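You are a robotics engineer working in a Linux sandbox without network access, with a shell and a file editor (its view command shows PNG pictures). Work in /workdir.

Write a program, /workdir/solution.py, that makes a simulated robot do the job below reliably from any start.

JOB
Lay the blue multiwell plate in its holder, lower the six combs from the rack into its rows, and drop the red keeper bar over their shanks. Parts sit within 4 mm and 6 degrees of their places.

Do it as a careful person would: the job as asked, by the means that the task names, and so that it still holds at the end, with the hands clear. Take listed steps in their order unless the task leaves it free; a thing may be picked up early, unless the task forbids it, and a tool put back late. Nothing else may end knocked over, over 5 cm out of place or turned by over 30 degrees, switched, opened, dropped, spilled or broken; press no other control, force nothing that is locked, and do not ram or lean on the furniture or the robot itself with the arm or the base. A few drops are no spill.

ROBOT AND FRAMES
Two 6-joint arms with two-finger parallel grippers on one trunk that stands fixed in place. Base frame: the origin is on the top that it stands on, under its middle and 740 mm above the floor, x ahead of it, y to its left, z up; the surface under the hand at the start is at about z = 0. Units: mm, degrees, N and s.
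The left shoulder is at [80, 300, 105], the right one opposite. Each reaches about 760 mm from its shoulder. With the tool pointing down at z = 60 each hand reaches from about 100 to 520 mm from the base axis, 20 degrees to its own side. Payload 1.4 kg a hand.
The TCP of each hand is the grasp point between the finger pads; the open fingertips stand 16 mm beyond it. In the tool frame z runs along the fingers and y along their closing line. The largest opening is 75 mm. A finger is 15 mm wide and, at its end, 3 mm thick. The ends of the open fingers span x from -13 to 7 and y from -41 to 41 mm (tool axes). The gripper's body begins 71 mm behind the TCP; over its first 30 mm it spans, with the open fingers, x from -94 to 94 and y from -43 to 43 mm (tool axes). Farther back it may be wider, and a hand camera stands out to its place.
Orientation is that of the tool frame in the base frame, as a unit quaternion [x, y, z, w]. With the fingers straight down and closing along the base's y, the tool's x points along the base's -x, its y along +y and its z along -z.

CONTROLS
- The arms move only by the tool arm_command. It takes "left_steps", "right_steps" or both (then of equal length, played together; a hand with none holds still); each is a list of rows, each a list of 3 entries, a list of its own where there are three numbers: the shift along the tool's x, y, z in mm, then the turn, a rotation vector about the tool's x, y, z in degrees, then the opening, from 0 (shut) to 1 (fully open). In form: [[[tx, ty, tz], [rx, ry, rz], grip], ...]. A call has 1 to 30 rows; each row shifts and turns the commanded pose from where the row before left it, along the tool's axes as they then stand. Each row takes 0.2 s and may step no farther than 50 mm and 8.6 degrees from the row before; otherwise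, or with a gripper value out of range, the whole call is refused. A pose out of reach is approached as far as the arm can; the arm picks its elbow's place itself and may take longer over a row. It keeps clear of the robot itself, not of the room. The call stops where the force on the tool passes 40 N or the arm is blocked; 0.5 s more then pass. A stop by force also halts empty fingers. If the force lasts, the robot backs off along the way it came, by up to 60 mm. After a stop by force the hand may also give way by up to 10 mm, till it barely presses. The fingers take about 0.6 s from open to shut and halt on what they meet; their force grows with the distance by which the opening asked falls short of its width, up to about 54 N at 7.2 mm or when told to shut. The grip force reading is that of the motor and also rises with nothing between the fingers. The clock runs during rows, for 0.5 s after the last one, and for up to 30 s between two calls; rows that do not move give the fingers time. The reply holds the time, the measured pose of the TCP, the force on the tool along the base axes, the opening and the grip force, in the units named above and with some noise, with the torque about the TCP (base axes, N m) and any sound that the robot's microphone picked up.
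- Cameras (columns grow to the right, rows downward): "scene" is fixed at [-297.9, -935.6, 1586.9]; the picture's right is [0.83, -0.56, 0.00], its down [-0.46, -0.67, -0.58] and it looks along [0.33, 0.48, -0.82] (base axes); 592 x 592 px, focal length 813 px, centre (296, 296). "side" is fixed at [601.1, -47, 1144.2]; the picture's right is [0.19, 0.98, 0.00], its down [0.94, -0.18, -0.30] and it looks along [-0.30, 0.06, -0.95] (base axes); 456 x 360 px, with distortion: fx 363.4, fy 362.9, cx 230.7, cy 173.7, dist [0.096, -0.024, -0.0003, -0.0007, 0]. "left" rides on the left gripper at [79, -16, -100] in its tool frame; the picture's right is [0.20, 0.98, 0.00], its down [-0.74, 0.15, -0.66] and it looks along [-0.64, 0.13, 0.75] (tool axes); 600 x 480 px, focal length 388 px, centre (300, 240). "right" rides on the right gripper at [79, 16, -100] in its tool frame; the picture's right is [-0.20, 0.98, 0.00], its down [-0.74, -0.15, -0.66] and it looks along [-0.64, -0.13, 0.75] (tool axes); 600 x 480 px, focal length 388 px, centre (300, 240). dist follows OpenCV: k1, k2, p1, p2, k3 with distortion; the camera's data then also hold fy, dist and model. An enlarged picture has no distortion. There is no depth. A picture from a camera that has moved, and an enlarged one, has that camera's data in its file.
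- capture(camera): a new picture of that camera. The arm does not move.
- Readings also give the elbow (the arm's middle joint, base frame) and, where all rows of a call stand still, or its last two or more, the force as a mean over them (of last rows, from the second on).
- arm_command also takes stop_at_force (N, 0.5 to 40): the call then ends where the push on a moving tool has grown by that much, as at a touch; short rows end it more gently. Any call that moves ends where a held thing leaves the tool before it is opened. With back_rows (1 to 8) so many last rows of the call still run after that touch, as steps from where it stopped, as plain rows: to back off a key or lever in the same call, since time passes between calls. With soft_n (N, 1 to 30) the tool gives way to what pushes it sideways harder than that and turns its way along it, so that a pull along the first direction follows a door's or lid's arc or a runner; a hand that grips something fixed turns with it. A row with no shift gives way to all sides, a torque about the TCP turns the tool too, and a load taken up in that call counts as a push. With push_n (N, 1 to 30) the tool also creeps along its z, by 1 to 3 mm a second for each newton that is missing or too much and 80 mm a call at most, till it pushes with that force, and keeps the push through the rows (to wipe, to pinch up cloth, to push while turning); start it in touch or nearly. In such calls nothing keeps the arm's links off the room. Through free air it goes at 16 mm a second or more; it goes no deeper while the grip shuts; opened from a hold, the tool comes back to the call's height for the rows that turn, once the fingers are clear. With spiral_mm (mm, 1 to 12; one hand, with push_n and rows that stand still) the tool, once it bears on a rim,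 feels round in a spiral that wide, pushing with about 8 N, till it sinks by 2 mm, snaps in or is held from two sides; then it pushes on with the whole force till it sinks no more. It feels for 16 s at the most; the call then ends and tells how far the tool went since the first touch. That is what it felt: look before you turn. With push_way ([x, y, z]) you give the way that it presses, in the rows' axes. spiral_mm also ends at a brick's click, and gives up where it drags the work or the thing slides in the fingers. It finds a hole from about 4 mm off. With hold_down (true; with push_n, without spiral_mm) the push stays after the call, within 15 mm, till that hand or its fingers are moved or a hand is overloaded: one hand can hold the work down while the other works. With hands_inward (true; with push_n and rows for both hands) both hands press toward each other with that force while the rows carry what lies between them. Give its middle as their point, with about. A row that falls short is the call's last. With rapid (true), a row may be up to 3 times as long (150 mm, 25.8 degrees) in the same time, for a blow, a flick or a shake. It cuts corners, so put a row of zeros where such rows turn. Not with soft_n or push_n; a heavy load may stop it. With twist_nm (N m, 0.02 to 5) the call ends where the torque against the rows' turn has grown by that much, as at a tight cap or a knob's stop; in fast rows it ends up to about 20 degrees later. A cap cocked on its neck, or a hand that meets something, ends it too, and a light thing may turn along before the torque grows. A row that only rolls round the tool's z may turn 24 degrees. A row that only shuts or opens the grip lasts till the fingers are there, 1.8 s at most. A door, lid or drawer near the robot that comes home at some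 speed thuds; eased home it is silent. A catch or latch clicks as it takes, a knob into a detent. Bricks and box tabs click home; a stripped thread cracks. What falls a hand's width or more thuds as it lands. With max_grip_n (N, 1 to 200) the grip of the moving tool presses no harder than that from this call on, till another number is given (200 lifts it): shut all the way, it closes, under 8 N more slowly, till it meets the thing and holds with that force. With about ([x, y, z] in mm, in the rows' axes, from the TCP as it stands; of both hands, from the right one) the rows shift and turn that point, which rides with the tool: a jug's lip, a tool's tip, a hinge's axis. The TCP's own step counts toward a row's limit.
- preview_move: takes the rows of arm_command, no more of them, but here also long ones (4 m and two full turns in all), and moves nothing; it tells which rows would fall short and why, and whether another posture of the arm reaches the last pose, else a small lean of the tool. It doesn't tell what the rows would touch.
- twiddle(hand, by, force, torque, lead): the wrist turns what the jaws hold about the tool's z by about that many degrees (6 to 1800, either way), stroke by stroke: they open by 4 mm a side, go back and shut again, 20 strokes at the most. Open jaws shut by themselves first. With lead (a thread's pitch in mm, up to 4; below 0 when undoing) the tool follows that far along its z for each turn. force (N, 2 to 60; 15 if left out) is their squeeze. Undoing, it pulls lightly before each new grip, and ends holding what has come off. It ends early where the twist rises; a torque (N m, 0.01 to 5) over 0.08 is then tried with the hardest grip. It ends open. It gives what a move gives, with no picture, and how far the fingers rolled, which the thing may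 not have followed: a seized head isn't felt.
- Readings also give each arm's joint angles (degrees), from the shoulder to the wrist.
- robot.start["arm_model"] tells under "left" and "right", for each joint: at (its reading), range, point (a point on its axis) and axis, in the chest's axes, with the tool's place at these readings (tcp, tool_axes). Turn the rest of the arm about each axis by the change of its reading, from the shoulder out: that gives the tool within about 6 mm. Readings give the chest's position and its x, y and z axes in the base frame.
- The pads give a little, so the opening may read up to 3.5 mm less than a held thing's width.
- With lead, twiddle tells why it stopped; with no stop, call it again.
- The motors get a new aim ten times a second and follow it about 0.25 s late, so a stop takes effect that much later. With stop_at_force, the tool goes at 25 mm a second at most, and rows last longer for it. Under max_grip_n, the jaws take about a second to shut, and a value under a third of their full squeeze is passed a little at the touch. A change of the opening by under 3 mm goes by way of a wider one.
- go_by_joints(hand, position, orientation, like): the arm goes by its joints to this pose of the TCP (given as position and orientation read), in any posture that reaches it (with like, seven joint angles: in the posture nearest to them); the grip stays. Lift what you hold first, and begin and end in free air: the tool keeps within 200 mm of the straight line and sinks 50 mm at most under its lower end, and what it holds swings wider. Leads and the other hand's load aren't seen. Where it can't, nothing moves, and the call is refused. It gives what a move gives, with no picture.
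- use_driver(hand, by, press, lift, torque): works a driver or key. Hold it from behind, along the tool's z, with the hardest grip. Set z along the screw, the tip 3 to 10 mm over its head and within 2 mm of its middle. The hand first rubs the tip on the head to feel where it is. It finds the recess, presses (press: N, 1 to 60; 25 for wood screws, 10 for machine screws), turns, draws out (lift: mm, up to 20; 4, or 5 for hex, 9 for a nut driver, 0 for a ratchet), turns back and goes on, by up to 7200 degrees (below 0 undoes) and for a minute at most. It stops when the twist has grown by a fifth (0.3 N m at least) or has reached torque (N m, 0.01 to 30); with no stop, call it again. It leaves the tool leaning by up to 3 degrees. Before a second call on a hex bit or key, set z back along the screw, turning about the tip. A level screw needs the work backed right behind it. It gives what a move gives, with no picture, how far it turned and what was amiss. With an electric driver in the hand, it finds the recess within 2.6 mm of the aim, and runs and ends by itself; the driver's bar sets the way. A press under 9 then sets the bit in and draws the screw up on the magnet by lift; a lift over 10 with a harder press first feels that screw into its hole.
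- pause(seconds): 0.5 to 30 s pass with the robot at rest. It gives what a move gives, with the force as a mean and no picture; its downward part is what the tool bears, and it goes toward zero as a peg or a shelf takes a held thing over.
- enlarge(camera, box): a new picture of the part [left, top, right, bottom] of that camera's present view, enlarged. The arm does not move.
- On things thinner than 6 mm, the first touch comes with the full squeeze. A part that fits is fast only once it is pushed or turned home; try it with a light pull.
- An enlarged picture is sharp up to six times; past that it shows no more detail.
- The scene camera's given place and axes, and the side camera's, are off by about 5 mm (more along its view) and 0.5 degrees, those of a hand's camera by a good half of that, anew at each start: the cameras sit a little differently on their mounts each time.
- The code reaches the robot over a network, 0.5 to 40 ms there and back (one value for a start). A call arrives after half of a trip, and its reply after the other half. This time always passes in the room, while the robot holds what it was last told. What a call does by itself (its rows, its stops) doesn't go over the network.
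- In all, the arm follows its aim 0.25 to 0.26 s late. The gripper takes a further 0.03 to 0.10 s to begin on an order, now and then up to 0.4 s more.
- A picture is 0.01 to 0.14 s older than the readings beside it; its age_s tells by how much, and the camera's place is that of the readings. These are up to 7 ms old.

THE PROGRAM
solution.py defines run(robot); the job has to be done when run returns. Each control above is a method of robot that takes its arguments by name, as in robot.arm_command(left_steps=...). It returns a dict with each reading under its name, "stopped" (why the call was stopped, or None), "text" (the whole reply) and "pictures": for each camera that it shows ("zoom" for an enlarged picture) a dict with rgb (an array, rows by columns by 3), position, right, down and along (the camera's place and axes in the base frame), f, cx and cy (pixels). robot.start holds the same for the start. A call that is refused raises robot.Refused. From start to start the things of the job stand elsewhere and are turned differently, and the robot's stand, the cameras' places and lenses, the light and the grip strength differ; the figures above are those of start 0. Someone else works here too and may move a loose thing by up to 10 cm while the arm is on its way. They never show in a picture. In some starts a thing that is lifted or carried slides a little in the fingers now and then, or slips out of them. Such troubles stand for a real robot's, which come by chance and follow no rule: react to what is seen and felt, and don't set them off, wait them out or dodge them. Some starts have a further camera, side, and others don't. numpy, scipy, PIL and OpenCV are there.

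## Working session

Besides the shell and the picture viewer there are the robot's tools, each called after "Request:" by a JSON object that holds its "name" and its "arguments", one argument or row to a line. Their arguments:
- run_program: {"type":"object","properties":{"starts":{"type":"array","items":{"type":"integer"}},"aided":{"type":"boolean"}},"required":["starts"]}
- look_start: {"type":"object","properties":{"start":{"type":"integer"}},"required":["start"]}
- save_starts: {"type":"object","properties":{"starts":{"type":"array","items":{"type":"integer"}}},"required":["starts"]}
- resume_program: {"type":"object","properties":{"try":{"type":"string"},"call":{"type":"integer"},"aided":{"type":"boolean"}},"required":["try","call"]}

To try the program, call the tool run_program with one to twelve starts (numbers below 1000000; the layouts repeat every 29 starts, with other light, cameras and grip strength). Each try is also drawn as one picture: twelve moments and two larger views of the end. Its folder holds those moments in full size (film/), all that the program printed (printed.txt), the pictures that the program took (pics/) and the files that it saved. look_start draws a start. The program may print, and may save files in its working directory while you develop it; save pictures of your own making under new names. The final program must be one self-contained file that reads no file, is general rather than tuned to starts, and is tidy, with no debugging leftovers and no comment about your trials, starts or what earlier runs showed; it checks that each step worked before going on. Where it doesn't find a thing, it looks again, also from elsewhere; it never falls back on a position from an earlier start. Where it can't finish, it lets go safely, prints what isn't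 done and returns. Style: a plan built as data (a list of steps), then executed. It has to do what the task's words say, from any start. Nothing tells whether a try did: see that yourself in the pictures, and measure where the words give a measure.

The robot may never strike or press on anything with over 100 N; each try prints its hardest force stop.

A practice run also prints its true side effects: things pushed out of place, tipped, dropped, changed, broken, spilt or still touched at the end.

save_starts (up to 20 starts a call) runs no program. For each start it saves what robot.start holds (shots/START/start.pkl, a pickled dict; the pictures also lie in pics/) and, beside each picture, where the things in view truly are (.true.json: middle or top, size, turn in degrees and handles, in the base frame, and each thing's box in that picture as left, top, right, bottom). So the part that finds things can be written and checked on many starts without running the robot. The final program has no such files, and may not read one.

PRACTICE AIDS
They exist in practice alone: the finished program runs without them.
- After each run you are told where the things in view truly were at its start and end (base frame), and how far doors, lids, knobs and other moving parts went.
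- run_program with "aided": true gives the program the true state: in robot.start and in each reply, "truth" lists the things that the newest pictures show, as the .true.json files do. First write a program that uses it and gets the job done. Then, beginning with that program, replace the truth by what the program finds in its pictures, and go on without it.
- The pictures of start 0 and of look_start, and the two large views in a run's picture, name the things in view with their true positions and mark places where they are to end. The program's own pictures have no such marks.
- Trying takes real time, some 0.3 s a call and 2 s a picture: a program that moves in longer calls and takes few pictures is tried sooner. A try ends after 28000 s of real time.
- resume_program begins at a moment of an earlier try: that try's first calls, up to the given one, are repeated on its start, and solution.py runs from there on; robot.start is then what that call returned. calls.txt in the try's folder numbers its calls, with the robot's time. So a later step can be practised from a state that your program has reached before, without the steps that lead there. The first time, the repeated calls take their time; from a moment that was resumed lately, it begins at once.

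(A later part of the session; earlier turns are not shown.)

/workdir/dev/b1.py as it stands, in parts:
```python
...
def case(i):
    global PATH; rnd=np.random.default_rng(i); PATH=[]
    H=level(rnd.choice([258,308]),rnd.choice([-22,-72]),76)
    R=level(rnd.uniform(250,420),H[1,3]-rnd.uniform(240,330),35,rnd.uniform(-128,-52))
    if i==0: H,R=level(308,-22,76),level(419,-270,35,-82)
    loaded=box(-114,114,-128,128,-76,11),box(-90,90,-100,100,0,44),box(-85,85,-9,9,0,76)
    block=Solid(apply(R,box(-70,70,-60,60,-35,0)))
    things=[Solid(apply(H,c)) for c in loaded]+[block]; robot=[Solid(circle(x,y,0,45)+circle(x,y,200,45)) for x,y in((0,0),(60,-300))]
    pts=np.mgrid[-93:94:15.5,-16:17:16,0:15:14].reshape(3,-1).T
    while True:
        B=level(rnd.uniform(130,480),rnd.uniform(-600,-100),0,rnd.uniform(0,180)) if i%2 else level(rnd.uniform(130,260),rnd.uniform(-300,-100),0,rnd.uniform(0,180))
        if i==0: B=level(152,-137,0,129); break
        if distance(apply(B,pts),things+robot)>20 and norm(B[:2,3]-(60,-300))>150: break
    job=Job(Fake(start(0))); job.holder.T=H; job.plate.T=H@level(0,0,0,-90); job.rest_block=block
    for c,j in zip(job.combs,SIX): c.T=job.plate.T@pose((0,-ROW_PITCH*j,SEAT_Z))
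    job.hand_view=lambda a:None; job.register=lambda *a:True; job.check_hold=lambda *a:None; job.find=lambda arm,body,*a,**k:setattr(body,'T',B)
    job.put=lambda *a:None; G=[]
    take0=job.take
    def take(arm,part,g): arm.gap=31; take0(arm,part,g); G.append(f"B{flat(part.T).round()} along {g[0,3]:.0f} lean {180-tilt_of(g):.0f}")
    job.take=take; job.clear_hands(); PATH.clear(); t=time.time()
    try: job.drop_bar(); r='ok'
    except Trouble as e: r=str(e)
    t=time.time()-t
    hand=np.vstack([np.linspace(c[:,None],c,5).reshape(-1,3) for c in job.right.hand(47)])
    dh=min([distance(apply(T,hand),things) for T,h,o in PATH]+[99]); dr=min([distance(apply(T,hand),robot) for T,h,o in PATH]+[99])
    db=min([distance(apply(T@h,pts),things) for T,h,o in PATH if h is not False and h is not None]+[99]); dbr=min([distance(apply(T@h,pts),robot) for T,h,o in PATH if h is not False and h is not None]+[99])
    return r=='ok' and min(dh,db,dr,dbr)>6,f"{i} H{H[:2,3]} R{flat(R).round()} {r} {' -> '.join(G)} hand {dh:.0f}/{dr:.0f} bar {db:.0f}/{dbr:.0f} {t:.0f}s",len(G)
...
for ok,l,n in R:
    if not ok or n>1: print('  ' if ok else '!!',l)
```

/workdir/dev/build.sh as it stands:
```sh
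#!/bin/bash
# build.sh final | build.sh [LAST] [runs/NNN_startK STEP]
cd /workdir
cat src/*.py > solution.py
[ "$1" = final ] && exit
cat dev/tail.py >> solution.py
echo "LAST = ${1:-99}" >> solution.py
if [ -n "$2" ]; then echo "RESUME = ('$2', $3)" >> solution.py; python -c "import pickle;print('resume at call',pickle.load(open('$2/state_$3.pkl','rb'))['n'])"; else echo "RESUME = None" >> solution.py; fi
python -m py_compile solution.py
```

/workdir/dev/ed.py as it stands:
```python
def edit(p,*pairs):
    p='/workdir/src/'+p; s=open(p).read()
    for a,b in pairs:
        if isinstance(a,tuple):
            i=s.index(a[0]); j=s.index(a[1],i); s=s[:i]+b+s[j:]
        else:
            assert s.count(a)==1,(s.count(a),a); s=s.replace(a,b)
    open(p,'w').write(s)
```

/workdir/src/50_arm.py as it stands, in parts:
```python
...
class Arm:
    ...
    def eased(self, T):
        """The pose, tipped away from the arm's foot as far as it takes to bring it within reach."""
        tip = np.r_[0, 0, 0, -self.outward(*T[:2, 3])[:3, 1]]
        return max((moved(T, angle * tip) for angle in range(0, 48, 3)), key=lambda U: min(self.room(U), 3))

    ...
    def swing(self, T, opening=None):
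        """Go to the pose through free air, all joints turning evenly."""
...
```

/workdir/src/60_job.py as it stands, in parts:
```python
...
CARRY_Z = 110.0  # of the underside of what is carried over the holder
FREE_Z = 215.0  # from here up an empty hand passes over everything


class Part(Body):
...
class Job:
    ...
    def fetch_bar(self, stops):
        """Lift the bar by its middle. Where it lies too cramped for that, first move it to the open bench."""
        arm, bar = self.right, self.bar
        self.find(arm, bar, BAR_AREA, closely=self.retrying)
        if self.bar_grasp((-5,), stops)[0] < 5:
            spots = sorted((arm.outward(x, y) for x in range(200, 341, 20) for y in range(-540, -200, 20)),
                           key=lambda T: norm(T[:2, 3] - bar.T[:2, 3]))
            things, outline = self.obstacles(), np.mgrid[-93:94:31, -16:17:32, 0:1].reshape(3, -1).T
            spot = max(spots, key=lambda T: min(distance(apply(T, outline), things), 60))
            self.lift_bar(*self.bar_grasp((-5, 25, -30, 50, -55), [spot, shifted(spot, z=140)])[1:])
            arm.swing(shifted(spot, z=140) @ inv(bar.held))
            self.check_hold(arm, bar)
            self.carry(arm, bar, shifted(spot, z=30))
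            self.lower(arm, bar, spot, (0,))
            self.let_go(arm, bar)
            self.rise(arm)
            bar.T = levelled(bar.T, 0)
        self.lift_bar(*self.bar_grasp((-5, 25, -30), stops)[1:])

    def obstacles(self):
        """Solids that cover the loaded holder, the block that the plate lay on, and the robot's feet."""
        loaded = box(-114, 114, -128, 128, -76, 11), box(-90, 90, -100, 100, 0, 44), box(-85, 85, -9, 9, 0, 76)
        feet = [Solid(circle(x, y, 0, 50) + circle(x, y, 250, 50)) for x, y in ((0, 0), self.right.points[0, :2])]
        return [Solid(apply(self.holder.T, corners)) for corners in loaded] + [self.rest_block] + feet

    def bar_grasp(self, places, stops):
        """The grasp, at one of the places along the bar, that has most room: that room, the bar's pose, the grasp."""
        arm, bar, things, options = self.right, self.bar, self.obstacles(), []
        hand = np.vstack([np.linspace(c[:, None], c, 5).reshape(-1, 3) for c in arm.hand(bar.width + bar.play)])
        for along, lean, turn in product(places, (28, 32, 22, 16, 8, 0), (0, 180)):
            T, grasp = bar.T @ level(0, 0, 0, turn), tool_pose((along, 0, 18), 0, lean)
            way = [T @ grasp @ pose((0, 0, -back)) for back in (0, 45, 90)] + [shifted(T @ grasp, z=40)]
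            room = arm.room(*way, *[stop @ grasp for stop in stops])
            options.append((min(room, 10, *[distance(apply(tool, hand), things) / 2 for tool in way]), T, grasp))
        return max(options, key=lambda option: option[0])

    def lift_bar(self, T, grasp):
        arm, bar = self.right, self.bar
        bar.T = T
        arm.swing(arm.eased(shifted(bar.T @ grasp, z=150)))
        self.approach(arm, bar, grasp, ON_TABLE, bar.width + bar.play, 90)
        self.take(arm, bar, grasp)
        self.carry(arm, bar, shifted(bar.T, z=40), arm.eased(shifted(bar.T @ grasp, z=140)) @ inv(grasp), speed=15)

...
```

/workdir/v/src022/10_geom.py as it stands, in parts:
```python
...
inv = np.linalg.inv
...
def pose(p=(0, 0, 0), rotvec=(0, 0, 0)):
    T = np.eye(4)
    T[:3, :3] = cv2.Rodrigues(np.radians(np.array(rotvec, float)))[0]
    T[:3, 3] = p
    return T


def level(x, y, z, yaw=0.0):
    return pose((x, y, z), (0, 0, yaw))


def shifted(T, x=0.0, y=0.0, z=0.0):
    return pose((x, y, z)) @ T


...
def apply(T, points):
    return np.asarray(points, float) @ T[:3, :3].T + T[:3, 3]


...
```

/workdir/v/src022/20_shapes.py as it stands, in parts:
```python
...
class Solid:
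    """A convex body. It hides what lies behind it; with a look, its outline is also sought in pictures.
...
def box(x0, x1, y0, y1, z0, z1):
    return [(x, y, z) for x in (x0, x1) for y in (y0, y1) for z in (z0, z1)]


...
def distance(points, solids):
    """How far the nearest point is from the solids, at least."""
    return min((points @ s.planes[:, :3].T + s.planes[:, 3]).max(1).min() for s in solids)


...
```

```bash
cd /workdir/dev; python - <<'E'
from ed import edit
edit('60_job.py',
(("        if self.bar_grasp((-5,), stops)[0] < 5:","            self.lift_bar(*self.bar_grasp((-5, 25, -30, 50"),'''        if self.bar_grasp(MID_BAR, stops)[0] < 5:
            things, outline = self.obstacles(), np.mgrid[-93:94:31, -16:17:32, 0:1].reshape(3, -1).T
            spots = [level(*arm.points[0, :2], 0, bearing) @ pose((240, 0, 0)) for bearing in range(30, -80, -5)]
            spot = max(spots, key=lambda T: min(distance(apply(T, outline), things), 50))
'''),
("self.bar_grasp((-5, 25, -30, 50, -55), [spot","self.bar_grasp(MID_BAR + (45, -50, 65, -70), [spot"),
("self.bar_grasp((-5, 25, -30), stops)","self.bar_grasp(MID_BAR, stops)"),
("FREE_Z = 215.0  # from here up an empty hand passes over everything\n","FREE_Z = 215.0  # from here up an empty hand passes over everything\nMID_BAR = (-5, 20, -25)  # gripped at these places along it, the bar hangs level\n"))
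s=open('b1.py').read().replace("    while True:\n        B=","    for n in range(999):\n        if n>100: R=shifted(R,x=5); block=things[-1]=Solid(apply(R,box(-70,70,-60,60,-35,0)))\n        B=")
open('b1.py','w').write(s)
E
time OMP_NUM_THREADS=1 timeout 550 python b1.py 0 160
```

```text
0 H[308. -22.] R[ 419. -270.  -82.] ok B[ 152. -137.  129.] along 45 lean 8 -> B[ 277. -402.  -25.] along 20 lean 28 hand 13/36 bar 9/65 4s
60 80 of 80 two-stage 44 2
   0 H[308. -22.] R[ 419. -270.  -82.] ok B[ 152. -137.  129.] along 45 lean 8 -> B[ 277. -402.  -25.] along 20 lean 28 hand 13/36 bar 9/65 4s
!! 2 H[308. -22.] R[ 301. -335. -121.] ok B[ 135. -160.   82.] along -5 lean 0 -> B[ 214. -484.  -50.] along 20 lean 28 hand 5/12 bar 23/25 5s
   4 H[308. -72.] R[ 337. -400. -122.] ok B[ 139. -160.   95.] along 65 lean 8 -> B[ 198. -497.  -55.] along -5 lean 22 hand 11/27 bar 12/40 5s
   6 H[258. -72.] R[ 538. -345. -100.] ok B[ 216. -297.   33.] along 20 lean 8 -> B[ 299. -279.    5.] along -5 lean 22 hand 23/19 bar 22/34 4s
!! 10 H[308. -72.] R[ 380. -387. -117.] ok B[ 239. -256.    9.] along -25 lean 0 -> B[ 230. -470.  -45.] along -5 lean 22 hand 5/22 bar 22/46 4s
!! 16 H[308. -72.] R[ 378. -320. -102.] ok B[ 145. -105.   98.] along 65 lean 8 -> B[ 256. -438.  -35.] along -5 lean 22 hand -6/26 bar -9/72 4s
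!! 20 H[308. -22.] R[ 328. -273.  -88.] ok B[ 144. -173.   85.] along -5 lean 0 -> B[ 256. -438.  -35.] along 20 lean 28 hand -1/12 bar 23/26 4s
!! 26 H[308. -22.] R[ 290. -268.  -74.] ok B[ 133. -113.   94.] along 20 lean 22 hand 13/26 bar 2/67 2s
   32 H[308. -22.] R[ 347. -296. -103.] ok B[ 169. -180.  127.] along -70 lean 8 -> B[ 256. -438.  -35.] along 20 lean 28 hand 24/16 bar 18/87 4s
   40 H[308. -72.] R[ 368. -397. -123.] ok B[ 146. -171.  105.] along 65 lean 8 -> B[ 214. -484.  -50.] along -5 lean 22 hand 12/27 bar 18/51 4s
   42 H[258. -72.] R[ 325. -389.  -75.] ok B[ 236. -267.    4.] along 20 lean 8 -> B[ 198. -497.  -55.] along -5 lean 22 hand 14/27 bar 22/41 4s
   44 H[308. -22.] R[ 294. -299.  -54.] ok B[ 135. -145.  123.] along 45 lean 22 -> B[ 244. -454.  -40.] along 20 lean 28 hand 14/35 bar 22/58 4s
   46 H[308. -72.] R[ 263. -337.  -81.] ok B[ 139. -154.  107.] along 65 lean 8 -> B[ 180. -508.  -60.] along -5 lean 22 hand 13/26 bar 13/56 5s
   50 H[308. -72.] R[ 392. -361.  -54.] ok B[ 219. -293.   32.] along 20 lean 8 -> B[ 244. -454.  -40.] along -5 lean 22 hand 19/19 bar 22/33 4s
!! 52 H[308. -72.] R[ 348. -359. -128.] ok B[ 209. -244.   -1.] along -70 lean 0 -> B[ 244. -454.  -40.] along -5 lean 22 hand 4/-3 bar 22/25 4s
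!! 64 H[308. -72.] R[ 339. -318. -104.] ok B[ 136. -108.  101.] along 65 lean 8 -> B[ 230. -470.  -45.] along -5 lean 22 hand -4/25 bar -7/59 4s
   68 H[258. -22.] R[ 394. -323.  -80.] ok B[ 201. -238.    0.] along 20 lean 8 -> B[ 256. -438.  -35.] along 20 lean 28 hand 26/32 bar 22/23 4s
   70 H[308. -22.] R[ 373. -291.  -55.] ok B[ 235. -265.  115.] along 20 lean 8 -> B[ 268. -420.  -30.] along 20 lean 28 hand 27/37 bar 23/80 4s
   76 H[308. -72.] R[ 418. -373.  -73.] ok B[ 238. -283.   18.] along 20 lean 8 -> B[ 244. -454.  -40.] along -5 lean 22 hand 18/26 bar 22/41 3s
!! 80 H[308. -72.] R[ 253. -315.  -83.] ok B[ 135. -111.   88.] along -25 lean 8 -> B[ 161. -518.  -65.] along -5 lean 22 hand 10/20 bar -9/68 5s
!! 82 H[308. -72.] R[ 395. -332.  -54.] ok B[ 144. -114.   87.] along -70 lean 0 -> B[ 256. -438.  -35.] along -5 lean 22 hand 3/6 bar -4/67 4s
!! 86 H[308. -72.] R[ 280. -367. -100.] ok B[ 199. -242.   -4.] along 65 lean 0 -> B[ 161. -518.  -65.] along -5 lean 22 hand -2/26 bar 22/22 4s
   88 H[308. -22.] R[ 370. -324.  -76.] ok B[ 239. -242.   14.] along -5 lean 8 -> B[ 244. -454.  -40.] along 20 lean 28 hand 19/19 bar 23/50 4s
   90 H[308. -22.] R[ 366. -309.  -96.] ok B[ 147. -133.   92.] along -70 lean 8 -> B[ 256. -438.  -35.] along 20 lean 28 hand 9/13 bar 22/61 4s
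   94 H[258. -22.] R[ 384. -327. -125.] ok B[ 238. -268.   36.] along 20 lean 8 -> B[ 256. -438.  -35.] along 20 lean 28 hand 26/36 bar 22/50 3s
!! 96 H[308. -72.] R[ 375. -361.  -91.] ok B[ 152. -163.  -82.] along 65 lean 0 -> B[ 230. -470.  -45.] along -5 lean 22 hand 11/-3 bar 17/55 4s
!! 100 H[308. -72.] R[ 351. -338. -125.] ok B[ 141. -145.   80.] along -25 lean 0 -> B[ 244. -454.  -40.] along -5 lean 22 hand 1/9 bar -2/38 4s
   103 H[308. -22.] R[ 288. -278.  -63.] ok B[ 430. -548.   52.] along 65 lean 32 -> B[ 244. -454.  -40.] along 20 lean 28 hand 27/35 bar 23/99 4s
!! 104 H[308. -72.] R[ 368. -331. -118.] ok B[ 140. -103.   89.] along -70 lean 0 -> B[ 256. -438.  -35.] along -5 lean 22 hand 5/15 bar -4/77 4s
!! 106 H[308. -72.] R[ 277. -323.  -93.] ok B[ 143. -151.   89.] along -25 lean 0 -> B[ 180. -508.  -60.] along -5 lean 22 hand 3/15 bar 6/43 4s
   110 H[308. -72.] R[ 337. -376.  -90.] ok B[ 231. -276.   23.] along -5 lean 0 -> B[ 214. -484.  -50.] along -5 lean 22 hand 13/24 bar 22/35 4s
!! 114 H[258. -72.] R[ 384. -351.  -74.] ok B[ 215. -258.    7.] along -5 lean 0 -> B[ 244. -454.  -40.] along -5 lean 22 hand 5/19 bar 22/23 3s
   118 H[258. -72.] R[ 409. -337. -112.] ok B[ 215. -266.   -4.] along 45 lean 16 -> B[ 256. -438.  -35.] along -5 lean 22 hand 20/26 bar 22/23 3s
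!! 122 H[308. -72.] R[ 280. -346. -112.] ok B[ 148. -131.   91.] along 65 lean 0 -> B[ 161. -518.  -65.] along -5 lean 22 hand -2/26 bar -5/62 4s
   126 H[258. -22.] R[ 410. -268.  -54.] ok B[ 193. -212.  -18.] along 65 lean 8 -> B[ 277. -402.  -25.] along 20 lean 28 hand 20/36 bar 22/57 4s
!! 128 H[308. -72.] R[ 330. -351.  -97.] ok B[ 150. -164.   86.] along -70 lean 0 -> B[ 214. -484.  -50.] along -5 lean 22 hand -2/-5 bar 17/36 4s
!! 134 H[308. -72.] R[ 336. -361.  -69.] ok B[ 140. -169.   84.] along -5 lean 0 -> B[ 214. -484.  -50.] along -5 lean 22 hand 1/11 bar 16/24 5s
   136 H[308. -22.] R[ 432. -272. -100.] ok B[ 131. -158.  146.] along 45 lean 28 -> B[ 285. -382.  -20.] along 20 lean 28 hand 16/35 bar 16/64 5s
!! 138 H[308. -72.] R[ 384. -362.  -57.] ok B[ 250. -245.    6.] along -70 lean 0 -> B[ 244. -454.  -40.] along -5 lean 22 hand -0/3 bar 19/59 4s
!! 140 H[308. -72.] R[ 356. -376. -111.] ok B[ 131. -144.   90.] along 20 lean 8 -> B[ 214. -484.  -50.] along -5 lean 22 hand 15/27 bar 0/39 4s
   144 H[258. -72.] R[ 715. -339. -121.] ok B[ 257. -258.  -12.] along 65 lean 8 -> B[ 299. -279.    5.] along -5 lean 22 hand 19/25 bar 22/70 3s
   146 H[308. -72.] R[ 314. -350. -102.] ok B[ 137. -164.  107.] along 65 lean 8 -> B[ 198. -497.  -55.] along -5 lean 22 hand 18/27 bar 18/50 4s
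   148 H[258. -72.] R[ 593. -378.  -77.] ok B[ 226. -295.   -9.] along 20 lean 8 -> B[ 299. -279.    5.] along -5 lean 22 hand 25/25 bar 22/29 3s
   152 H[308. -22.] R[ 294. -266.  -87.] ok B[ 133. -164.   86.] along 20 lean 0 -> B[ 244. -454.  -40.] along 20 lean 28 hand 9/29 bar 23/23 4s
   154 H[258. -72.] R[ 442. -330. -113.] ok B[ 260. -258.  -12.] along 65 lean 8 -> B[ 268. -420.  -30.] along -5 lean 22 hand 19/27 bar 22/72 4s
   158 H[258. -72.] R[ 382. -366.  -83.] ok B[ 233. -281.   19.] along 20 lean 8 -> B[ 230. -470.  -45.] along -5 lean 22 hand 16/24 bar 22/36 4s
   159 H[308. -72.] R[ 348. -344. -106.] ok B[ 448. -519. -119.] along 65 lean 22 -> B[ 230. -470.  -45.] along -5 lean 22 hand 26/26 bar 22/99 4s
real	4m20.053s
user	8m18.633s
sys	0m10.250s
```

```bash
cd /workdir/dev; python - <<'E'
from ed import edit
edit('60_job.py',
("pose((240, 0, 0))","pose((255, 0, 0))"),("min(room, 10, *[distance","min(room, 8, *[distance"),
("arm.eased(shifted(bar.T @ grasp, z=140)) @ inv(grasp)","arm.eased(shifted(bar.T @ grasp, z=165)) @ inv(grasp)"),
("[spot, shifted(spot, z=140)]","[spot]"),
("arm.swing(shifted(spot, z=140) @ inv(bar.held))","arm.swing(arm.eased(shifted(spot, z=165) @ inv(bar.held)))"))
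s=open('b1.py').read().replace("if not ok or n>1:","if not ok:")
open('b1.py','w').write(s)
E
time OMP_NUM_THREADS=1 timeout 550 python b1.py 0 160
```

```text
0 H[308. -22.] R[ 419. -270.  -82.] ok B[ 152. -137.  129.] along 45 lean 0 -> B[ 291. -408.  -25.] along -5 lean 28 hand 20/26 bar 9/66 4s
65 80 of 80 two-stage 44 2
!! 2 H[308. -22.] R[ 301. -335. -121.] ok B[ 135. -160.   82.] along -5 lean 0 -> B[ 224. -495.  -50.] along -5 lean 28 hand 5/5 bar 23/25 4s
!! 10 H[308. -72.] R[ 380. -387. -117.] ok B[ 239. -256.    9.] along -25 lean 0 -> B[ 240. -480.  -45.] along -5 lean 28 hand 5/16 bar 22/47 4s
!! 20 H[308. -22.] R[ 328. -273.  -88.] ok B[ 144. -173.   85.] along -5 lean 0 -> B[ 269. -446.  -35.] along -5 lean 28 hand -1/6 bar 23/26 4s
!! 52 H[308. -72.] R[ 348. -359. -128.] ok B[ 209. -244.   -1.] along -70 lean 0 -> B[ 240. -480.  -45.] along -5 lean 28 hand 4/-7 bar 22/25 3s
!! 82 H[308. -72.] R[ 395. -332.  -54.] ok B[ 144. -114.   87.] along -70 lean 0 -> B[ 269. -446.  -35.] along -5 lean 28 hand 3/-1 bar 22/67 3s
!! 86 H[308. -72.] R[ 280. -367. -100.] ok B[ 199. -242.   -4.] along 65 lean 0 -> B[ 168. -531.  -65.] along -5 lean 28 hand -2/26 bar 22/23 3s
!! 96 H[308. -72.] R[ 375. -361.  -91.] ok B[ 152. -163.  -82.] along 65 lean 0 -> B[ 240. -480.  -45.] along -5 lean 28 hand 11/-0 bar 17/55 3s
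!! 100 H[308. -72.] R[ 351. -338. -125.] ok B[ 141. -145.   80.] along -25 lean 0 -> B[ 255. -464.  -40.] along -5 lean 28 hand 1/3 bar 20/39 3s
!! 104 H[308. -72.] R[ 368. -331. -118.] ok B[ 140. -103.   89.] along -70 lean 0 -> B[ 269. -446.  -35.] along -5 lean 28 hand 5/9 bar 22/78 3s
!! 106 H[308. -72.] R[ 277. -323.  -93.] ok B[ 143. -151.   89.] along -25 lean 0 -> B[ 187. -521.  -60.] along -5 lean 28 hand 3/9 bar 22/43 3s
!! 114 H[258. -72.] R[ 384. -351.  -74.] ok B[ 215. -258.    7.] along -5 lean 0 -> B[ 240. -480.  -45.] along -5 lean 28 hand 5/13 bar 22/23 3s
!! 122 H[308. -72.] R[ 280. -346. -112.] ok B[ 148. -131.   91.] along 65 lean 0 -> B[ 187. -521.  -60.] along -5 lean 28 hand -2/26 bar 16/62 3s
!! 128 H[308. -72.] R[ 330. -351.  -97.] ok B[ 150. -164.   86.] along -70 lean 0 -> B[ 224. -495.  -50.] along -5 lean 28 hand -2/-7 bar 19/36 3s
!! 134 H[308. -72.] R[ 336. -361.  -69.] ok B[ 140. -169.   84.] along -5 lean 0 -> B[ 224. -495.  -50.] along -5 lean 28 hand 1/6 bar 22/24 3s
!! 138 H[308. -72.] R[ 384. -362.  -57.] ok B[ 250. -245.    6.] along -70 lean 0 -> B[ 255. -464.  -40.] along -5 lean 28 hand -0/-1 bar 19/59 3s
real	3m37.675s
user	6m55.385s
sys	0m8.821s
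```

```bash
cd /workdir; dev/build.sh; awk 'length>120' src/*.py
```

```text
(no output)
```

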